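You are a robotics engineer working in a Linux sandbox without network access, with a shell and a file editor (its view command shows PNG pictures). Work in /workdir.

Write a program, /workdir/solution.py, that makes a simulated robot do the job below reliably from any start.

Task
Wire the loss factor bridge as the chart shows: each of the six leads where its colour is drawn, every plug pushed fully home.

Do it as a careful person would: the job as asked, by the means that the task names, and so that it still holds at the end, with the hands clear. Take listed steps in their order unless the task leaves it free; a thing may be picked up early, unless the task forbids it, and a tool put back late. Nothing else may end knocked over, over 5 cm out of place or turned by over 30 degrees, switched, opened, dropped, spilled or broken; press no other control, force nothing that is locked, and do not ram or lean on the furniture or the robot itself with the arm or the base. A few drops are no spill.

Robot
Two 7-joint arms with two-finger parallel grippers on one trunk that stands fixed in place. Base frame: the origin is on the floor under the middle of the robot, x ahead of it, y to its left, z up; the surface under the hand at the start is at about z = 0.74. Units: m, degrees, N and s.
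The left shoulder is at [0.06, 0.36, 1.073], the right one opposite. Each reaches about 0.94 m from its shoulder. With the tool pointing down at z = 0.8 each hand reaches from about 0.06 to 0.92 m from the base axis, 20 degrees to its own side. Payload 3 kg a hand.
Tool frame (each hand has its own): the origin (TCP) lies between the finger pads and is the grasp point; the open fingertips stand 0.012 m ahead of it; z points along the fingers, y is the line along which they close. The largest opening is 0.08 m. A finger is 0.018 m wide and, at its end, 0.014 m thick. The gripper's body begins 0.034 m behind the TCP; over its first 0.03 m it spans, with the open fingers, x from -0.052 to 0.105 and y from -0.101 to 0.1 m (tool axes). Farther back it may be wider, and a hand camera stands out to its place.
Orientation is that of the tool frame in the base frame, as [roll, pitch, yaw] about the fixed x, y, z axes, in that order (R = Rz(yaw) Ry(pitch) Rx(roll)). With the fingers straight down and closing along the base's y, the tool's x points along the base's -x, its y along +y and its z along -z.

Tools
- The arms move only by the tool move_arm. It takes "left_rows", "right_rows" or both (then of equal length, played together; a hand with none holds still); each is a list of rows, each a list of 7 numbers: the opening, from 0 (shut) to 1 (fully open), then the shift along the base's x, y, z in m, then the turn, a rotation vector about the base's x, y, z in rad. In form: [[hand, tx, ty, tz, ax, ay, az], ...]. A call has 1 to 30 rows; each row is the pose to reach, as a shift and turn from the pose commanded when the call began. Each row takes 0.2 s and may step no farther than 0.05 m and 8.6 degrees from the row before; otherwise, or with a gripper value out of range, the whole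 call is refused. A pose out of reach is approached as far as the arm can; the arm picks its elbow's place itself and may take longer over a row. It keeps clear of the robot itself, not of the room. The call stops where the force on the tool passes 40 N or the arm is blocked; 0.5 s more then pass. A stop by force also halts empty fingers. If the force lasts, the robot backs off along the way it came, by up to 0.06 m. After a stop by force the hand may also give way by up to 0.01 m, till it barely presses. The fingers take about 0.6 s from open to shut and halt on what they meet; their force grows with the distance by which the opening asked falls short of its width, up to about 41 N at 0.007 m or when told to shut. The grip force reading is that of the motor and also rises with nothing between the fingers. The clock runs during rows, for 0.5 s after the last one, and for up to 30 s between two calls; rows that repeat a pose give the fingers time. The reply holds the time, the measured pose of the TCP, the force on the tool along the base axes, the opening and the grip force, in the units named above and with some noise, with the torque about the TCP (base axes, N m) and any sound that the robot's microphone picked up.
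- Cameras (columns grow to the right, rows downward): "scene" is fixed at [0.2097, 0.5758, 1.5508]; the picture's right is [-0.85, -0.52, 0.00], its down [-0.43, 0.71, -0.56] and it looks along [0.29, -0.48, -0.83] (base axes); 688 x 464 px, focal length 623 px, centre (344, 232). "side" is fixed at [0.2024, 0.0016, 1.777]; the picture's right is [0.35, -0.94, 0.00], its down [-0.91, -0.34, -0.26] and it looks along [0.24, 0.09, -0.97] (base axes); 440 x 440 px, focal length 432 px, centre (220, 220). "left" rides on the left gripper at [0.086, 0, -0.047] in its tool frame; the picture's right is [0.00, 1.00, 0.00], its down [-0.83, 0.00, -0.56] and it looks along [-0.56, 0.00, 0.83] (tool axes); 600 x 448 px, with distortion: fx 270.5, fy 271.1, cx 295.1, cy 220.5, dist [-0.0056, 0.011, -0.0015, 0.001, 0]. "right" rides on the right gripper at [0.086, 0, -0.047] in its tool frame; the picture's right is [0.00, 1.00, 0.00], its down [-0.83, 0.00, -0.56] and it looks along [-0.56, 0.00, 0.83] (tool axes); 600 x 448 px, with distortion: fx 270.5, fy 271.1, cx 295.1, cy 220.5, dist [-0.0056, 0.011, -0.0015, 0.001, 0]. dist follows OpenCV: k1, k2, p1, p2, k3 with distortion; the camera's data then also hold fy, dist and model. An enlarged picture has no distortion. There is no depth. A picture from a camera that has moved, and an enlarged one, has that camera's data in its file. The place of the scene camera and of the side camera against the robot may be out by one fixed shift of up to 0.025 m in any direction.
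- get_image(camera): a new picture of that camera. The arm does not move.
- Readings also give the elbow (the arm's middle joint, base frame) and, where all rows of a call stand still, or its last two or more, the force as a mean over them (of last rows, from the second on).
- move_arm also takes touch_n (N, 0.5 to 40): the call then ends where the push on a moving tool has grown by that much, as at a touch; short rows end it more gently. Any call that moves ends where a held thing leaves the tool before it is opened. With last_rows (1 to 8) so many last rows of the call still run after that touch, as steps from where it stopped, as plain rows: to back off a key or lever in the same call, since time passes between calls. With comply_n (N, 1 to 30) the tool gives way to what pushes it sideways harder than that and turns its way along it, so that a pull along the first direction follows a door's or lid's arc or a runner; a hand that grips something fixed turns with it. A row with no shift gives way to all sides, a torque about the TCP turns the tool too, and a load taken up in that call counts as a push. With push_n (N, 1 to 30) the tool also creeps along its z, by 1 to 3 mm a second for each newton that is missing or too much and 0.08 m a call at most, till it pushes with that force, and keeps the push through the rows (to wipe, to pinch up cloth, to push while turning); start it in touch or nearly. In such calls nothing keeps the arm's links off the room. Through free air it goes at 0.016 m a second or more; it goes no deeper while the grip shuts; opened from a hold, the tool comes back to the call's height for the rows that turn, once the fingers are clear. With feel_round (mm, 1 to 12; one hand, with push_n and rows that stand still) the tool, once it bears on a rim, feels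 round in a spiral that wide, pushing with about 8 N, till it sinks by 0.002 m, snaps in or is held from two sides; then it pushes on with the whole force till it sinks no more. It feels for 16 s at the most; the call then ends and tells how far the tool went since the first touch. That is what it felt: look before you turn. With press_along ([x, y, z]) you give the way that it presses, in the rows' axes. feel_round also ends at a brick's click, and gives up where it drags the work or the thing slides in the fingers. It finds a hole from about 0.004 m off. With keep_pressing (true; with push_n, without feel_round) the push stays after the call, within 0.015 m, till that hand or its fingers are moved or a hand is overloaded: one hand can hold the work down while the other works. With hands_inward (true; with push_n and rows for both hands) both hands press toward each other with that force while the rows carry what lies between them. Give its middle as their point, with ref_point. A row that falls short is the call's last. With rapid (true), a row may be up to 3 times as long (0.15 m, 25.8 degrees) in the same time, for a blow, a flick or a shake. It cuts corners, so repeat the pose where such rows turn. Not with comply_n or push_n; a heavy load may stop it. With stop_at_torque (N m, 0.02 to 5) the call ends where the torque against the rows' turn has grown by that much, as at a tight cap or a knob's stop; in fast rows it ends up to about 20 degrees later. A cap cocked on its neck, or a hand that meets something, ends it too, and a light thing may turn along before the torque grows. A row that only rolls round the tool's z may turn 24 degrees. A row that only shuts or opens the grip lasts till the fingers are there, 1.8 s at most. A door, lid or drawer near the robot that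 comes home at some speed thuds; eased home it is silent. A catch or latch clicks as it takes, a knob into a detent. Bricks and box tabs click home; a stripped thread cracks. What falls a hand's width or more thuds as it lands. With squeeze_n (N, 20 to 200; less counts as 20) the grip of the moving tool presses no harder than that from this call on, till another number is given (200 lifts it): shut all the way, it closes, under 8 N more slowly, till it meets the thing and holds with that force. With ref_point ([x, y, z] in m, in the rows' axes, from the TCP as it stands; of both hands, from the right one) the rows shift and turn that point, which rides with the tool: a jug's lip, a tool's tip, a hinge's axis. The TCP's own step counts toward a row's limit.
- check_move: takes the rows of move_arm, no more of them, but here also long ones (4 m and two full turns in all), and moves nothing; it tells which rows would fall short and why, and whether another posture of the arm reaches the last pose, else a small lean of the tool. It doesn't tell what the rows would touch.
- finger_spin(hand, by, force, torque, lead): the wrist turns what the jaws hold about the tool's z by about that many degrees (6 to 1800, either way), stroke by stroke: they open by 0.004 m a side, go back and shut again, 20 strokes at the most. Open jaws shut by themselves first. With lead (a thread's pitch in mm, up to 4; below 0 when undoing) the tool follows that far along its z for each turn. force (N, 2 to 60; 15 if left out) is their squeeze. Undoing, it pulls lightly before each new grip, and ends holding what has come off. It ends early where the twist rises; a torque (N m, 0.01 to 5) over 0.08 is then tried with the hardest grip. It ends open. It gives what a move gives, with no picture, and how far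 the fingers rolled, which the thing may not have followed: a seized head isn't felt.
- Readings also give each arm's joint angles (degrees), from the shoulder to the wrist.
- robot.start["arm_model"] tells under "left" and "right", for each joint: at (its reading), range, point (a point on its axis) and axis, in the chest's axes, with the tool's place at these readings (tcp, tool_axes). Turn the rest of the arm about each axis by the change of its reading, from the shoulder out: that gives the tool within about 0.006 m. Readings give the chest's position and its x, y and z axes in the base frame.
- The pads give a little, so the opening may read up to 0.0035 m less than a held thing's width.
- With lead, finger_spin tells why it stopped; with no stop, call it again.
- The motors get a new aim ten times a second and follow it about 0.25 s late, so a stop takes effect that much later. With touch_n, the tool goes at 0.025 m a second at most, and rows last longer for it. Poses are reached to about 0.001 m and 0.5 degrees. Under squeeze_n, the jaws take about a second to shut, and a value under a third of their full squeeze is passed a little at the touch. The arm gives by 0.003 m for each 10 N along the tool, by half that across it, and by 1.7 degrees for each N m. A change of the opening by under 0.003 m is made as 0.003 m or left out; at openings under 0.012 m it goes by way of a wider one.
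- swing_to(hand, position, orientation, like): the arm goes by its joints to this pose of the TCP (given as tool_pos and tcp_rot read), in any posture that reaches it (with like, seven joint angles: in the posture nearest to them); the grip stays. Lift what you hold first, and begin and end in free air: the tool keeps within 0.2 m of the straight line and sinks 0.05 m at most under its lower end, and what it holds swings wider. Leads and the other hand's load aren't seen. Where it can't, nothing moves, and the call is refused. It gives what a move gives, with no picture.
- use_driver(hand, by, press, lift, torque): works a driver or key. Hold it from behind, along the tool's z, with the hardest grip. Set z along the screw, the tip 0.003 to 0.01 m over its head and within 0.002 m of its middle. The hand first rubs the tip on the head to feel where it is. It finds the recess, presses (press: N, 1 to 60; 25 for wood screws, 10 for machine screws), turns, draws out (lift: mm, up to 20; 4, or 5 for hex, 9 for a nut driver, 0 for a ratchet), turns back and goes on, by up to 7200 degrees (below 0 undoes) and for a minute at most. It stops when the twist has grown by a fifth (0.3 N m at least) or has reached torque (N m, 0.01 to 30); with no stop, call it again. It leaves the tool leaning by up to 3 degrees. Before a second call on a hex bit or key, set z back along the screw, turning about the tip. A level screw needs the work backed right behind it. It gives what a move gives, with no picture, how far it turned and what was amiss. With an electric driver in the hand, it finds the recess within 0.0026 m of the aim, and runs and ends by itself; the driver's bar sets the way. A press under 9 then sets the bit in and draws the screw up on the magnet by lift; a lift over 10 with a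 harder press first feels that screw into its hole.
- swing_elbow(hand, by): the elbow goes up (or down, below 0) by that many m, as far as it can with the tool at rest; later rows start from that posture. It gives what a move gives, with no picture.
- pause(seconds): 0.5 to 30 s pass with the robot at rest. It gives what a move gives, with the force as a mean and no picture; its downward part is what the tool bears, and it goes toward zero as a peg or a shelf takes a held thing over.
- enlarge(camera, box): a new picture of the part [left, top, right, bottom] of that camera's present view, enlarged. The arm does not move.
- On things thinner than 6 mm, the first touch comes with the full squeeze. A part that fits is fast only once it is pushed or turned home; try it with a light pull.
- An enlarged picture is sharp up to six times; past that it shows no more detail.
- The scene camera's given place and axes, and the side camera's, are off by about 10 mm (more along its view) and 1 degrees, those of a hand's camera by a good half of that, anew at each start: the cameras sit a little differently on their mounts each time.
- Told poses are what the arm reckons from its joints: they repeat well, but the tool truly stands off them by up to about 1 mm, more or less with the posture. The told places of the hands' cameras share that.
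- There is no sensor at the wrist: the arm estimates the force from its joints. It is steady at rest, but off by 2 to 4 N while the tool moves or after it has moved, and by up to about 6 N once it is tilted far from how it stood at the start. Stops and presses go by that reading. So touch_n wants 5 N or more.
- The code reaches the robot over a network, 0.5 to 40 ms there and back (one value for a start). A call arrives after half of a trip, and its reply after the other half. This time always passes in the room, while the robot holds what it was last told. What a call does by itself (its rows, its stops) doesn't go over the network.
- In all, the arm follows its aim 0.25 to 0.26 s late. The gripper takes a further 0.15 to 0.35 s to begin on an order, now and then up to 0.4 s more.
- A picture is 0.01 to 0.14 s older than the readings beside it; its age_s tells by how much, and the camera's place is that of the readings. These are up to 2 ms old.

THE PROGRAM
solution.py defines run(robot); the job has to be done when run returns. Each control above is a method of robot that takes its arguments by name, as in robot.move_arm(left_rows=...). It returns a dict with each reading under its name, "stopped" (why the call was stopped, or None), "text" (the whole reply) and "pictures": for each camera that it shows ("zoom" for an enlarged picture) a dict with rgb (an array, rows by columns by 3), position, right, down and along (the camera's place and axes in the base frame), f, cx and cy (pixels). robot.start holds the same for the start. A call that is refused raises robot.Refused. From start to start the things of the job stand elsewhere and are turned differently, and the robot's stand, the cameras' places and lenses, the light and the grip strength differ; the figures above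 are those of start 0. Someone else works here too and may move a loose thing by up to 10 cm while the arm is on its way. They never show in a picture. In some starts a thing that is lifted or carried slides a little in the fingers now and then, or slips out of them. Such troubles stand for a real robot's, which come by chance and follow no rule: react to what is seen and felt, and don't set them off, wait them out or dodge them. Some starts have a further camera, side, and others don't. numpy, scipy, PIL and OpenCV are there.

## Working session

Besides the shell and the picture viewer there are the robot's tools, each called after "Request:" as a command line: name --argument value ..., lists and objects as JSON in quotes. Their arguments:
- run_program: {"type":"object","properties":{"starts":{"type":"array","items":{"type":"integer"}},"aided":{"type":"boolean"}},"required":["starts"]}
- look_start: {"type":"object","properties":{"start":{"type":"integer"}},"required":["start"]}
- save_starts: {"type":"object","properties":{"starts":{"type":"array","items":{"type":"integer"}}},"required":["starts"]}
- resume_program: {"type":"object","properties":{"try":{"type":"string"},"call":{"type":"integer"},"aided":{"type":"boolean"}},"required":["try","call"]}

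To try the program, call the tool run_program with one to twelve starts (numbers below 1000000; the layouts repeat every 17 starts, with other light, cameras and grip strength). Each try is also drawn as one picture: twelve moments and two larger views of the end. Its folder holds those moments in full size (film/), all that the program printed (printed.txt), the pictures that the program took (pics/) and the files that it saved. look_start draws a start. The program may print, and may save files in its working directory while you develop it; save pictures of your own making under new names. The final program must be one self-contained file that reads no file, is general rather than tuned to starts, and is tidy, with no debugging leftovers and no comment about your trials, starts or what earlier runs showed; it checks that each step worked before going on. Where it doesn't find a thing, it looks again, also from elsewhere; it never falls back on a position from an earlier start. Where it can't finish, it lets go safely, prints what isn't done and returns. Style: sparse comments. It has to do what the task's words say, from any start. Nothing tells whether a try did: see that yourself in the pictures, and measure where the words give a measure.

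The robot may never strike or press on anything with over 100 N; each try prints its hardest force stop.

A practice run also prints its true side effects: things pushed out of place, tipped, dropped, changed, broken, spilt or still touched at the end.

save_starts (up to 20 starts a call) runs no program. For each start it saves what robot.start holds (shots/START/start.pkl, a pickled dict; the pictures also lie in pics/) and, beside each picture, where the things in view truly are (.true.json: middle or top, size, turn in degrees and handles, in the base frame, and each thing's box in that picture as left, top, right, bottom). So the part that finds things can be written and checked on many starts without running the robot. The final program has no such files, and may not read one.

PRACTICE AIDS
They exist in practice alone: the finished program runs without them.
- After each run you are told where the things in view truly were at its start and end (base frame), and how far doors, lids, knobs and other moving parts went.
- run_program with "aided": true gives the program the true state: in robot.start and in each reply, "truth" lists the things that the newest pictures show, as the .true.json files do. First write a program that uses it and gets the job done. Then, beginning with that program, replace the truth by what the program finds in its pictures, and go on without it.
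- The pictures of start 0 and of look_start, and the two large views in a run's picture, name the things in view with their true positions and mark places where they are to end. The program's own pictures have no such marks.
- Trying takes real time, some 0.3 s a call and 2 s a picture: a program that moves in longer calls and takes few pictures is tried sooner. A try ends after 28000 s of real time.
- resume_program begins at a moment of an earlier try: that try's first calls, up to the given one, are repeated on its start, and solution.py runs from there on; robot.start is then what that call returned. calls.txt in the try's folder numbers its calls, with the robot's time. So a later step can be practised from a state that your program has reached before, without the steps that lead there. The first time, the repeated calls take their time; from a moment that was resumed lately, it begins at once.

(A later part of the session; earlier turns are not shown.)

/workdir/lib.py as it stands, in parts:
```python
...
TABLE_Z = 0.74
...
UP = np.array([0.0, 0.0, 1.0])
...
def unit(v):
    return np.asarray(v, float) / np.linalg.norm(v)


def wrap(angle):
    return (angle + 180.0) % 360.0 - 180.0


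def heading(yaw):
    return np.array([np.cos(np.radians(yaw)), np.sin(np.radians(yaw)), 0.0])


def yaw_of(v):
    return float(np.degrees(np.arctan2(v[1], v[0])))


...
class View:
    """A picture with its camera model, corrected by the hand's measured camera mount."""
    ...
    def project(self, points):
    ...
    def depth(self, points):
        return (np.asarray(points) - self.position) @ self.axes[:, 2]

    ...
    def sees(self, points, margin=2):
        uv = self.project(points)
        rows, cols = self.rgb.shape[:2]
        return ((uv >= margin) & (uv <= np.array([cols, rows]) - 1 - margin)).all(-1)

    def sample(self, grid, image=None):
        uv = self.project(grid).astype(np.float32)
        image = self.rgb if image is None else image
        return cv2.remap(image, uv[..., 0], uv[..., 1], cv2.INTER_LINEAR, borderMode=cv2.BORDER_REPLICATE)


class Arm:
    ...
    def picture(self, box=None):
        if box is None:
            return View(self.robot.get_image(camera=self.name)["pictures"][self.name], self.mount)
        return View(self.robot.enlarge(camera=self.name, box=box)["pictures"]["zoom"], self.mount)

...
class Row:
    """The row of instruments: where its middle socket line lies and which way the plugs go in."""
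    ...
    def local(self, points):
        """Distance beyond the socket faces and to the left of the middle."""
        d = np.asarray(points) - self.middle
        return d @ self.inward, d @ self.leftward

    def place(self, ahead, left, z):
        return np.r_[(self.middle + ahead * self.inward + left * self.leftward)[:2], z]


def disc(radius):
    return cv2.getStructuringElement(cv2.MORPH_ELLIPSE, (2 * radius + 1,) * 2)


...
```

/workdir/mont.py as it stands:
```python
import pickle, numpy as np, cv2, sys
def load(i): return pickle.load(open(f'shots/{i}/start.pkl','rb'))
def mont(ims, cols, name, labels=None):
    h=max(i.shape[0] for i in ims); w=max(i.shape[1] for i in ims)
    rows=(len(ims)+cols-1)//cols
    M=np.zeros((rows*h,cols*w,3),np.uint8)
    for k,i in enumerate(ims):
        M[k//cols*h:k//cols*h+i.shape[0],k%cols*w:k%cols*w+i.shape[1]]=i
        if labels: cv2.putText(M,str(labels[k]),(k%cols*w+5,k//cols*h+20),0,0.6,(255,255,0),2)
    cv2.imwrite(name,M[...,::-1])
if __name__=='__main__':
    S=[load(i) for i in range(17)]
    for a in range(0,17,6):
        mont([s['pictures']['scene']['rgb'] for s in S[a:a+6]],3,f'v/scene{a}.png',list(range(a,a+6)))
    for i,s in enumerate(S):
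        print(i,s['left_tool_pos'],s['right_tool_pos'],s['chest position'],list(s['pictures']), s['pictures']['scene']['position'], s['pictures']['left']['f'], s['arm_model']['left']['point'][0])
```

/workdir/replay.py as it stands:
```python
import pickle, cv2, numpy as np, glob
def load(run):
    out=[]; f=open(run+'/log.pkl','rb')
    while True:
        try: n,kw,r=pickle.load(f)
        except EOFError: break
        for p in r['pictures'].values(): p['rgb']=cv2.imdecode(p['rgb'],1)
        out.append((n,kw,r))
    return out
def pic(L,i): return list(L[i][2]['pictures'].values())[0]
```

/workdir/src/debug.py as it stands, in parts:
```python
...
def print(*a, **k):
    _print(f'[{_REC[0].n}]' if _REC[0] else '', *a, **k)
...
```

View /workdir/v/a.png

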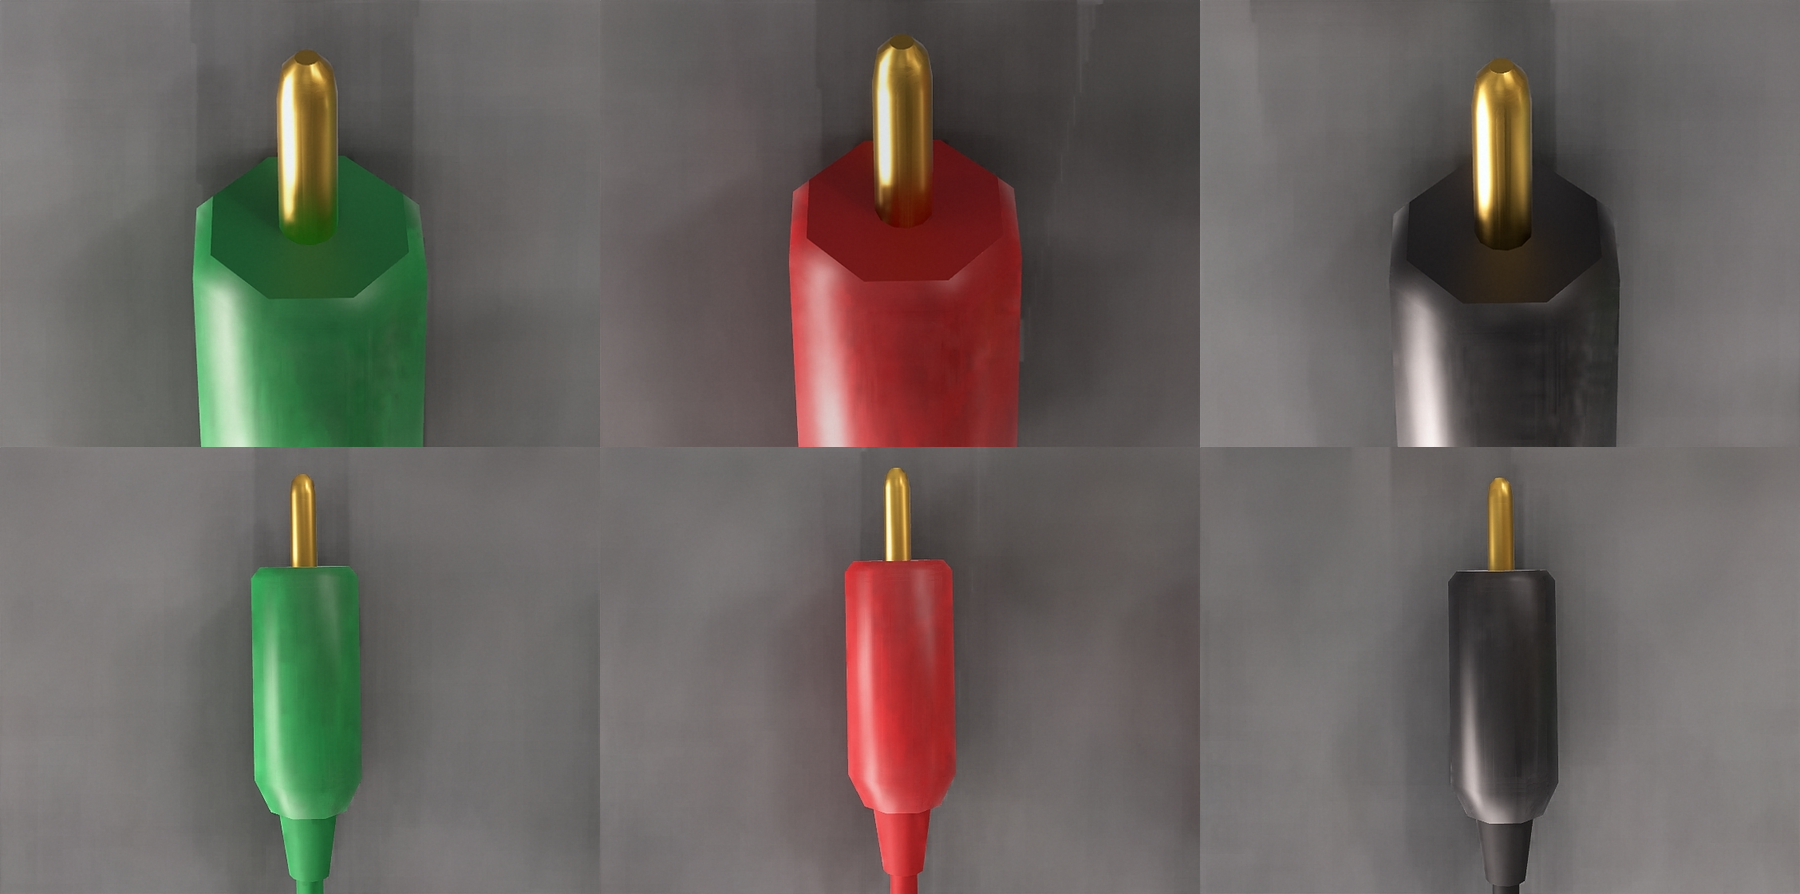

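```bash
cd /workdir
cat > src/30_plugs.py <<'E'


def lathe(profile, sides):
    """Corners of a prism-like body along x, from (x, half width across flats) in mm; it lies on a flat."""
    turn = (np.arange(sides) + 0.5) * 2 * np.pi / sides
    rim = np.stack([np.cos(turn), np.sin(turn)], 1) / np.cos(np.pi / sides)
    return np.array([[x, *(half * corner)] for x, half in profile for corner in rim]) / 1000


def block(xs, ys, zs):
    return np.array(list(itertools.product(xs, ys, zs)), float)


PLUG_RADIUS, PIN_TIP, PIN_LENGTH, PLUG_TAIL = 0.008, 0.030, 0.014, -0.030
PLUG_BODY = lathe([(16, 6.8), (14.5, 7.9), (-15.5, 7.9), (-20, 5.6)], 8)
PLUG_PIN = lathe([(16, 2), (27.5, 2), (29, 1.6), (30, 0.8)], 16)
PLUG_SLEEVE = lathe([(-20, 4.4), (-30, 3.0)], 16)


class Plug:
    """A plug: its colour, its middle and the direction of its pin."""

    def __init__(self, colour, middle, axis):
        self.colour, self.middle, self.axis = colour, np.array(middle, float), unit(axis)
        self.yaw = yaw_of(self.axis)
        self.pitch = float(np.degrees(np.arcsin(self.axis[2])))
        self.across = heading(self.yaw + 90)

    def along(self, distance):
        return self.middle + distance * self.axis

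    def world(self, points):
        return self.middle + points @ np.stack([self.axis, self.across, np.cross(self.axis, self.across)])

    def moved(self, change):
        shift = change[0] * self.axis + change[1] * self.across + change[2] * UP
        pitch = np.radians(self.pitch) + change[4]
        axis = np.cos(pitch) * heading(self.yaw + np.degrees(change[3])) + np.sin(pitch) * UP
        return Plug(self.colour, self.middle + shift, axis)


def colour_layers(rgb, usable):
    """For each lead colour how surely each pixel shows it, from 0 to 1; gold pins count as yellow."""
    rgb = rgb.astype(np.float32)
    grey = np.median(rgb[usable], 0)
    rgb = rgb * (grey.mean() / np.maximum(grey, 1)).astype(np.float32)
    hue = cv2.cvtColor(rgb / 255, cv2.COLOR_RGB2HSV)[..., 0]
    low, high = rgb.min(2), rgb.max(2)
    vivid = np.clip(((high - low) / np.maximum(high, 0.6 * grey.mean()) - 0.2) / 0.2, 0, 1)
    bands = {"red": (hue > 330) | (hue < 18), "yellow": (hue >= 18) & (hue < 75),
             "green": (hue >= 90) & (hue < 180), "blue": (hue >= 190) & (hue < 260)}
    return {colour: vivid * band for colour, band in bands.items()}, rgb


def shadow_of(view, bodies, shape):
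    """The pixels that convex bodies cover."""
    mask = np.zeros(shape[:2], np.uint8)
    for corners in bodies:
        corners = corners[view.depth(corners) > 0.005]
        if len(corners) > 2:
            cv2.fillConvexPoly(mask, cv2.convexHull(np.clip(view.project(corners), -9e3, 9e3).astype(np.int32)), 1)
    return mask


def outline(view, plug, hidden):
    """Points of the plug's outline in its own frame, with their outward directions in the picture."""
    parts = (PLUG_BODY, PLUG_PIN, PLUG_SLEEVE)
    flat = [view.project(plug.world(part)).astype(np.float32) for part in parts]
    hulls = [cv2.convexHull(uv, returnPoints=False)[:, 0] for uv in flat]
    scale = view.focal[0] / view.depth(plug.middle)
    points, normals, pins = [], [], []
    for n, (part, uv, hull) in enumerate(zip(parts, flat, hulls)):
        others = [flat[m][hulls[m]] for m in range(3) if m != n and (n != 1 or m != 0)]
        ends = list(zip(hull, np.roll(hull, -1)))
        lengths = np.cumsum([0] + [np.linalg.norm(uv[b] - uv[a]) for a, b in ends])
        for at in np.arange(0, lengths[-1], 0.0005 * scale):
            k = np.searchsorted(lengths, at, "right") - 1
            (a, b), share = ends[k], (at - lengths[k]) / (lengths[k + 1] - lengths[k])
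            point, pixel = part[a] + share * (part[b] - part[a]), uv[a] + share * (uv[b] - uv[a])
            normal = unit([uv[b][1] - uv[a][1], uv[a][0] - uv[b][0]])
            col, line = np.round(pixel + 0.0005 * scale * normal).astype(int)
            if (not (3 < col < hidden.shape[1] - 4 and 3 < line < hidden.shape[0] - 4) or hidden[line, col]
                    or (n == 1 and point[0] < 0.019) or (n == 2 and point[0] < PLUG_TAIL + 0.001)
                    or any(cv2.pointPolygonTest(o, tuple(map(float, pixel)), True) > -0.0004 * scale for o in others)):
                continue
            points.append(point)
            normals.append(normal)
            pins.append(n == 1)
    return np.array(points), np.array(normals), np.array(pins)


def edge_images(view, colour):
    """Two pictures that fall off sharply at the rim of the plug's body and of its pin."""
    rgb = cv2.GaussianBlur(view.rgb.astype(np.float32), (0, 0), 0.7)
    r, g, b = np.moveaxis(rgb / np.maximum(np.median(rgb.mean(2)), 30), 2, 0)
    gold = (r + g) / 2 - b - np.abs(r - 1.25 * g) / 2
    body = {"red": r - g, "green": g - r, "blue": b - r, "yellow": gold, "black": -(r + g + b) / 3}[colour]
    return body, gold


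def edges_near(images, pixels, normals, pins, reach):
    """The offset in pixels of the sharpest outward fall along each normal, and its strength."""
    ticks = np.arange(-reach - 1.5, reach + 1.6, 0.25)
    lines = (pixels[:, None] + ticks[None, :, None] * normals[:, None]).astype(np.float32)
    body, pin = (cv2.remap(image, lines[..., 0], lines[..., 1], cv2.INTER_CUBIC, borderMode=cv2.BORDER_REPLICATE)
                 for image in images)
    profile = np.where(pins[:, None], pin, body)
    fall = ndimage.gaussian_filter1d(profile[:, :-8] - profile[:, 8:], 1.5, axis=1)
    ticks = ticks[4:-4]
    best = np.clip((fall * (1 - 0.4 * np.abs(ticks) / (reach + 1))).argmax(1), 1, len(ticks) - 2)
    before, peak, after = (fall[np.arange(len(best)), best + k] for k in (-1, 0, 1))
    nudge = np.clip(0.5 * (before - after) / np.minimum(before - 2 * peak + after, -1e-6), -2, 2)
    return ticks[best] + 0.25 * nudge, peak


def fit_plug(view, guess, spread, covers=(), reaches=(0.003, 0.0015, 0.0007, 0.0004)):
    """Fits the plug's outline to a close view. Gives the plug and the shares of body and pin rim that agree.

    spread is how far the guess may be off: along, across and up in m, in yaw and pitch in radians.
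    """
    images, hidden = edge_images(view, guess.colour), shadow_of(view, covers, view.rgb.shape)
    scale = view.focal[0] / view.depth(guess.middle)
    change, spread = np.zeros(5), np.array(spread)
    for reach in np.repeat(reaches, 2):
        plug = guess.moved(change)
        points, normals, pins = outline(view, plug, hidden)
        if len(points) < 20:
            return guess, 0.0, 0.0
        pixels = view.project(plug.world(points))
        offsets, strengths = edges_near(images, pixels, normals, pins, max(reach * scale, 2.0))
        found = pixels + offsets[:, None] * normals
        weights = np.clip((strengths - 0.02) / 0.08, 0, 1)
        noise = max(reach / 4, 0.4 / scale)

        def misses(x):
            return ((view.project(guess.moved(x).world(points)) - found) * normals).sum(1) / scale

        def residuals(x):
            return np.r_[weights * np.arcsinh(2 * misses(x) / noise) / 2, x / spread]

        change = least_squares(residuals, change, loss="cauchy", x_scale=spread, max_nfev=12).x
    agree = (np.abs(misses(change)) < max(0.00025, 0.8 / scale)) & (weights > 0.3)
    return guess.moved(change), float(agree[~pins].mean()), float(agree[pins].mean()) if pins.any() else 0.0
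E
cat > src/40_table.py <<'E'


COLOURS = ("red", "green", "blue", "yellow", "black")
UNSEEN, BARE = -2, -1
CELL = 0.001
TABLE_AHEAD, TABLE_LEFT = (-0.355, 0.13), (-0.51, 0.495)


def plug_stencils():
    """For 72 directions: a plug's body, the strip round it, its pin and its sleeve, in table cells."""
    ahead, left = np.meshgrid(*[np.arange(40, -41, -1.0)] * 2, indexing="ij")
    stencils = []
    for turn in np.radians(np.arange(0, 360, 5)):
        s = ahead * np.cos(turn) + left * np.sin(turn)
        t = np.abs(left * np.cos(turn) - ahead * np.sin(turn))
        body = (s < 15) & (s > -19) & (t < np.minimum(7.2, 15 + 0.55 * s))
        rim = ((s < 15) & (s > -19) & (t > 9.5) & (t < 12.5)) | ((s > 19) & (s < 28) & (t > 4) & (t < 9))
        rim |= (s < -24) & (s > -31) & (t > 6) & (t < 10)
        pin, beyond = (s > 19) & (s < 29) & (t < 1.7), (s > 32.5) & (s < 39) & (t < 2.5)
        sleeve = (s < -20) & (s > -35) & (t < 2.5)
        body, rim, pin, beyond, sleeve = (np.float32(m / m.sum()) for m in (body, rim, pin, beyond, sleeve))
        stencils.append((body, 0.25 * sleeve - 0.7 * rim, 0.4 * pin - 0.25 * beyond))
    return stencils


class Table:
    """A map from above of what lies on the table in front of the instruments, and the loose plugs on it."""

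    def __init__(self, row):
        self.row = row
        ahead = np.arange(TABLE_AHEAD[1], TABLE_AHEAD[0], -CELL)
        left = np.arange(TABLE_LEFT[1], TABLE_LEFT[0], -CELL)
        self.grid = (row.place(0, 0, TABLE_Z + PLUG_RADIUS) + ahead[:, None, None] * row.inward
                     + left[None, :, None] * row.leftward)
        self.kind = np.full(self.grid.shape[:2], UNSEEN, np.int8)
        self.plugs = []
        self.stencils = plug_stencils()

    def cell(self, points):
        ahead, left = self.row.local(points)
        lines, cols = np.round((TABLE_AHEAD[1] - ahead) / CELL), np.round((TABLE_LEFT[1] - left) / CELL)
        return (np.clip(lines, 0, self.kind.shape[0] - 1).astype(int),
                np.clip(cols, 0, self.kind.shape[1] - 1).astype(int))

    def kinds(self, points):
        return self.kind[self.cell(points)]

    def update(self, view, covers):
        """Takes in a view; covers are convex bodies that hide the table. Gives the plugs that it shows."""
        in_frame = view.sees(self.grid)
        lines, cols = np.nonzero(in_frame.any(1))[0], np.nonzero(in_frame.any(0))[0]
        if len(lines) < 20 or len(cols) < 20:
            return []
        part = np.s_[lines[0]:lines[-1] + 1, cols[0]:cols[-1] + 1]
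        grid = self.grid[part]
        seen = in_frame[part] & (view.sample(grid, shadow_of(view, covers, view.rgb.shape)) == 0)
        if seen.sum() < 400:
            return []
        pixels_per_cell = CELL * view.focal[0] / (view.position[2] - TABLE_Z)
        rgb = view.sample(grid, cv2.GaussianBlur(view.rgb, (0, 0), 0.35 * max(pixels_per_cell, 1)))
        layers, rgb = colour_layers(rgb, seen)
        vivid = sum(layers.values())
        layers["black"] = self.darkness(rgb, seen & (vivid < 0.2)) * (1 - cv2.dilate(vivid, disc(1)))
        stack = np.stack([layers[colour] * seen for colour in COLOURS]).astype(np.float32)
        self.kind[part][seen] = np.where(stack.max(0) > 0.5, stack.argmax(0), BARE)[seen]
        found = self.find_plugs(stack, seen, grid)
        shown = np.zeros_like(in_frame)
        shown[part] = seen
        self.plugs = found + [plug for plug in self.plugs
                              if shown[self.cell(plug.middle + np.outer(np.arange(-20, 31, 5) / 1000, plug.axis))].mean() < 0.7
                              and all(np.linalg.norm(plug.middle - new.middle) > 0.014 for new in found)]
        self.debug = (rgb, stack, seen, part)  # DBG
        return found

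    @staticmethod
    def darkness(rgb, grey):
        bright = rgb.mean(2)
        nearest = ndimage.distance_transform_edt(~grey[::4, ::4], return_distances=False, return_indices=True)
        ground = ndimage.percentile_filter(bright[::4, ::4][tuple(nearest)], 65, size=(9, 13))
        ground = cv2.resize(cv2.GaussianBlur(ground, (0, 0), 1), bright.shape[::-1])
        return np.clip((0.8 - bright / np.maximum(ground, 1)) / 0.22, 0, 1)

    def find_plugs(self, stack, seen, grid):
        pad = 52
        stack = np.pad(stack, ((0, 0), (pad, pad), (pad, pad)))
        unseen = np.pad(~seen, pad, constant_values=True)
        candidates = []
        for n, colour in enumerate(COLOURS):
            own = stack[n]
            filled = cv2.morphologyEx(own, cv2.MORPH_CLOSE, disc(3 if colour == "black" else 1))
            doubtful = np.maximum(stack[[m for m in range(4) if m != n]].sum(0), unseen)
            body = np.maximum(filled, 0.5 * doubtful).astype(np.float32)
            thick = cv2.blur(filled, (13, 13))
            peaks = (thick > 0.55) & (thick >= cv2.dilate(thick, disc(9)))
            taken = np.zeros(own.shape, np.uint8)
            for line, col in np.argwhere(peaks[pad:-pad, pad:-pad]) + pad:
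                if taken[line, col]:
                    continue
                cv2.circle(taken, (int(col), int(line)), 7, 1, -1)
                window = np.s_[line - pad:line + pad + 1, col - pad:col + pad + 1]
                scores = np.array([sum(cv2.matchTemplate(layer[window], stencil, cv2.TM_CCORR)
                                       for layer, stencil in zip((body, own, stack[3]), stencils))
                                   for stencils in self.stencils])
                turn, down, right = np.unravel_index(scores.argmax(), scores.shape)
                middle = (grid[line - pad, col - pad] - (down - pad + 40) * CELL * self.row.inward
                          - (right - pad + 40) * CELL * self.row.leftward)
                candidates.append((scores.max(), Plug(colour, middle, heading(self.row.yaw + 5 * turn))))
        plugs = []
        for score, plug in sorted(candidates, key=lambda candidate: -candidate[0]):
            plug.score = score
            if score > 0.95 and all(np.linalg.norm(plug.middle - other.middle) > 0.014 for other in plugs):
                plugs.append(plug)
        self.candidates = candidates  # DBG
        return plugs
E
cat src/10_base.py src/20_sockets.py src/30_plugs.py src/40_table.py > lib.py
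cat > t5.py <<'E'
import lib as S, pickle, numpy as np, cv2, time
from replay import *
from mont import mont
np.set_printoptions(precision=4,suppress=True,linewidth=200)
PAL=np.array([[255,0,0],[0,200,0],[0,80,255],[255,220,0],[0,0,0],[90,60,90],[170,170,170]],np.uint8)
ims=[]
for k in (1,3,6,8,10,14):
    L=load(f'runs/008_start{k}'); idx=[i for i,(n,kw,r) in enumerate(L) if n=='enlarge' and kw['box']==[80,0,520,330]]
    s,_=pickle.load(open(f'runs/008_start{k}/left.pkl','rb')); s2,_=pickle.load(open(f'runs/008_start{k}/right.pkl','rb'))
    row=S.Row([*((s[0]+s2[-1])/2),0]); T=S.Table(row); t=time.time(); lo=[];hi=[]
    for j,i in enumerate(idx):
        m=pickle.load(open(f'runs/008_start{k}/%s.pkl'%('left' if j<2 else 'right'),'rb'))[1]
        v=S.View(pic(L,i),m); v.rgb=v.rgb[:405]
        f=T.update(v,[np.array([row.place(*c) for c in S.block((0,0.11),(-0.325,0.325),(0.74,0.87))])])
        hi+=[round(float(p.score),2) for p in f]
        lo+=[(p.colour[:3],round(float(sc),2)) for sc,p in T.candidates if sc>0.7 and all(np.linalg.norm(p.middle-q.middle)>0.014 for q in f)]
    tr=[t_ for t_ in L[0][2]['truth'] if 'plug' in t_['name']]
    err=[]
    for t_ in tr:
        p=min(T.plugs,key=lambda p:np.linalg.norm(p.middle-t_['centre'])); err.append((round(float(np.linalg.norm(p.middle-t_['centre'])*1000),1),int(S.wrap(p.yaw-t_['yaw']-90))))
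    print(k,len(T.plugs),round(time.time()-t,1),sorted(hi)[:5],lo,err)
    im=PAL[T.kind].copy()
    for p in T.plugs:
        a=T.cell(p.middle);b=T.cell(p.along(0.03)); cv2.line(im,(int(a[1]),int(a[0])),(int(b[1]),int(b[0])),(255,255,255),1)
    ims.append(im[90:])
mont(ims,2,'v/a.png')
m=np.r_[np.radians([0.77,-0.17,0.37]),-0.0021,-0.0028,0.007]
L=load('runs/009_start0'); idx=[i for i,(n,kw,r) in enumerate(L) if n=='enlarge']
for j,(c,y,col) in enumerate((([0.498,-0.037,0.748],14,'green'),([0.523,-0.173,0.748],22,'red'),([0.510,0.052,0.748],-2,'black'))):
    v=S.View(pic(L,idx[2*j+1]),m); t=time.time()
    p,a,b=S.fit_plug(v,S.Plug(col,np.array(c)+[0.001,0.001,0],S.heading(y+3)),(0.005,0.005,0.005,0.2,0.2)); print(col,p.middle,round(p.yaw,1),round(p.pitch,1),a,b,round(time.time()-t,2))
E
python3 t5.py
```

```text
1 12 10.9 [0.96, 0.98, 1.35, 1.39, 1.4] [('yel', 0.91), ('bla', 0.94), ('bla', 0.94), ('bla', 0.77), ('bla', 0.78), ('bla', 0.79), ('yel', 0.81), ('red', 0.76), ('blu', 0.74), ('bla', 0.87), ('bla', 0.8), ('bla', 0.89), ('bla', 0.93), ('bla', 0.79)] [(1.1, 1), (0.3, 1), (2.2, 2), (12.7, -5), (2.2, 2), (2.2, 0), (1.1, -2), (1.1, -2), (0.3, -3), (1.3, 2)]
3 12 13.5 [0.99, 1.44, 1.44, 1.45, 1.5] [('yel', 0.83), ('bla', 0.74), ('bla', 0.77), ('bla', 0.85), ('bla', 0.88), ('bla', 0.89), ('bla', 0.83), ('bla', 0.82), ('bla', 0.76), ('bla', 0.83)] [(1.4, 1), (0.4, 1), (1.4, -2), (1.8, 3), (0.8, 2), (1.8, 4), (0.4, 2), (1.4, 2), (0.4, 1), (2.7, 1)]
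6 12 10.5 [0.96, 1.22, 1.46, 1.49, 1.5] [('bla', 0.91), ('bla', 0.93), ('bla', 0.85), ('bla', 0.84), ('bla', 0.79), ('bla', 0.77), ('bla', 0.81), ('bla', 0.78), ('bla', 0.79), ('bla', 0.78), ('bla', 0.82), ('bla', 0.88), ('bla', 0.74), ('bla', 0.8), ('bla', 0.76)] [(1.4, -1), (1.4, -2), (0.9, -1), (0.9, 0), (9.8, -14), (1.6, 1), (0.4, -1), (1.2, 0), (0.4, -2), (1.2, -1)]
8 14 12.5 [0.95, 0.96, 0.96, 1.17, 1.37] [('red', 0.81), ('yel', 0.93), ('yel', 0.95), ('bla', 0.83), ('bla', 0.76), ('bla', 0.76), ('bla', 0.76), ('bla', 0.77), ('bla', 0.8), ('bla', 0.73), ('bla', 0.78), ('bla', 0.79), ('bla', 0.77)] [(1.2, 2), (0.7, 2), (0.3, 0), (0.7, 0), (2.0, 0), (1.7, 0), (0.7, -3), (1.7, -3), (1.7, 2), (2.1, 2)]
10 19 9.4 [0.97, 0.99, 1.0, 1.06, 1.06] [('red', 0.73), ('bla', 0.85), ('bla', 0.86), ('yel', 0.8), ('bla', 0.88), ('bla', 0.88)] [(1.6, -2), (0.6, 2), (1.4, -1), (4.3, 4), (2.4, -171), (2.2, -176), (0.6, -2), (0.6, -2), (1.6, 1), (2.7, 1)]
14 16 13.4 [0.95, 0.96, 0.96, 1.09, 1.46] [('yel', 0.95), ('bla', 0.72), ('bla', 0.73), ('bla', 0.92), ('bla', 0.92), ('yel', 0.92), ('yel', 0.9), ('yel', 0.94), ('bla', 0.71), ('bla', 0.8), ('bla', 0.82)] [(1.0, -2), (0.4, -2), (0.8, -2), (1.0, -2), (2.6, 3), (2.6, 3), (0.7, -2), (0.4, -2), (1.7, -2), (1.7, -1)]
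green [ 0.4974 -0.0373  0.7455] 14.6 0.1 1.0 1.0 0.11
red [ 0.5231 -0.1723  0.746 ] 22.4 0.4 1.0 1.0 0.11
black [0.5089 0.0526 0.7455] -1.7 -0.7 0.883495145631068 1.0 0.12
```

View /workdir/v/a.png

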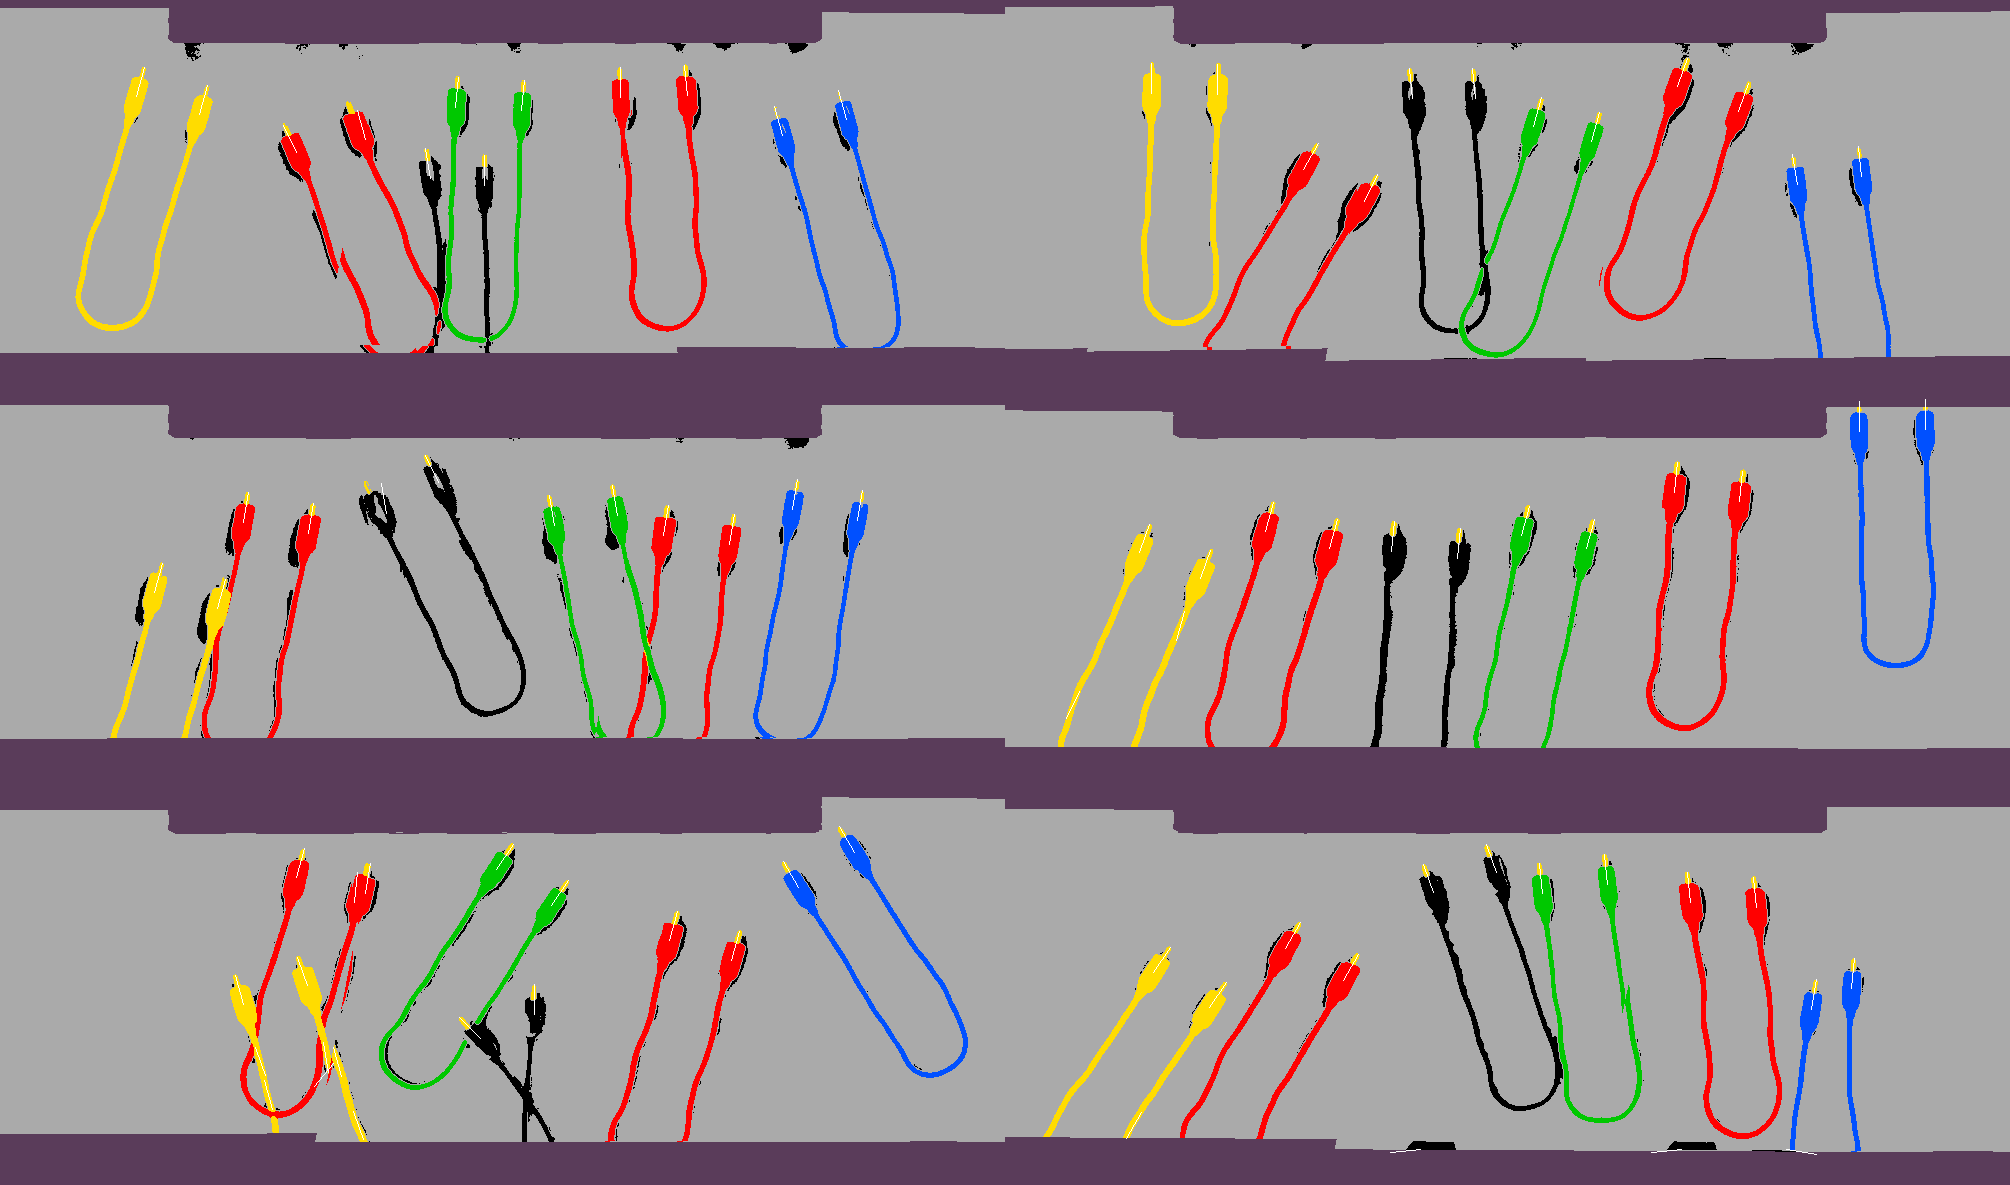

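```bash
cd /workdir && ls -la . src runs
```

```text
.:
total 140
drwxr-xr-x  8 agent agent  4096 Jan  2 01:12 .
drwxr-xr-x 22 root  root   4096 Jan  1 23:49 ..
-rw-r--r--  1 agent agent  3165 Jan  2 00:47 base.py
-rw-r--r--  1 agent agent   320 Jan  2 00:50 cal0.npy
-rw-r--r--  1 agent agent   909 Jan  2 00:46 geo.py
-rw-r--r--  1 agent agent  1921 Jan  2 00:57 kin.py
-rwxr-xr-x  1 agent agent    50 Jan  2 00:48 last.sh
-rw-r--r--  1 agent agent 30079 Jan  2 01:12 lib.py
-rw-r--r--  1 agent agent   936 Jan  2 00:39 mont.py
drwxr-xr-x  2 agent agent  4096 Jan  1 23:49 pics
-rw-r--r--  1 agent agent   353 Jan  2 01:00 replay.py
drwxr-xr-x 18 agent agent  4096 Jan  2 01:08 runs
drwxr-xr-x 19 agent agent  4096 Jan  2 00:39 shots
-rw-r--r--  1 agent agent   286 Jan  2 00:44 showshots.py
-rw-r--r--  1 agent agent 18193 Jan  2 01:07 solution.py
drwxr-xr-x  2 agent agent  4096 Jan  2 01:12 src
drwxr-xr-x  3 agent agent  4096 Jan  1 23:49 start0
-rw-r--r--  1 agent agent  1970 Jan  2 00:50 t1.py
-rw-r--r--  1 agent agent   716 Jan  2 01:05 t2.py
-rw-r--r--  1 agent agent   315 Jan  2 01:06 t3.py
-rw-r--r--  1 agent agent  1439 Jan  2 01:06 t4.py
-rw-r--r--  1 agent agent  2152 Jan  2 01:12 t5.py
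drwxr-xr-x  2 agent agent  4096 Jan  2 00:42 v

runs:
total 72
drwxr-xr-x 18 agent agent 4096 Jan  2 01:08 .
drwxr-xr-x  8 agent agent 4096 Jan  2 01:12 ..
drwxr-xr-x  4 agent agent 4096 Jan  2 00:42 002_start0
drwxr-xr-x  4 agent agent 4096 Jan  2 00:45 003_start0
drwxr-xr-x  4 agent agent 4096 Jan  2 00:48 004_start0
drwxr-xr-x  4 agent agent 4096 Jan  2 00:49 005_start0
drwxr-xr-x  4 agent agent 4096 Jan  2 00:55 006_start0
drwxr-xr-x  4 agent agent 4096 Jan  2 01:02 007_start0
drwxr-xr-x  4 agent agent 4096 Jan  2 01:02 007_start6
drwxr-xr-x  4 agent agent 4096 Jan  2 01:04 008_start1
drwxr-xr-x  4 agent agent 4096 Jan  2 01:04 008_start10
drwxr-xr-x  4 agent agent 4096 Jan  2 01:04 008_start13
drwxr-xr-x  4 agent agent 4096 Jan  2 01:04 008_start14
drwxr-xr-x  4 agent agent 4096 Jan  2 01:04 008_start2
drwxr-xr-x  4 agent agent 4096 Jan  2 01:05 008_start3
drwxr-xr-x  4 agent agent 4096 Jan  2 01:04 008_start6
drwxr-xr-x  4 agent agent 4096 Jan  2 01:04 008_start8
drwxr-xr-x  4 agent agent 4096 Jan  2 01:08 009_start0

src:
total 56
drwxr-xr-x 2 agent agent 4096 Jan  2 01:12 .
drwxr-xr-x 8 agent agent 4096 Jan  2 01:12 ..
-rw-r--r-- 1 agent agent 8777 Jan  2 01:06 10_base.py
-rw-r--r-- 1 agent agent 7856 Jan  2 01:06 20_sockets.py
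-rw-r--r-- 1 agent agent 7302 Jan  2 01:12 30_plugs.py
-rw-r--r-- 1 agent agent 6144 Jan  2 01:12 40_table.py
-rw-r--r-- 1 agent agent 1036 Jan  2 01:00 debug.py
-rw-r--r-- 1 agent agent  524 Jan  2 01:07 probe.py
-rw-r--r-- 1 agent agent  607 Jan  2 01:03 survey_main.py
```

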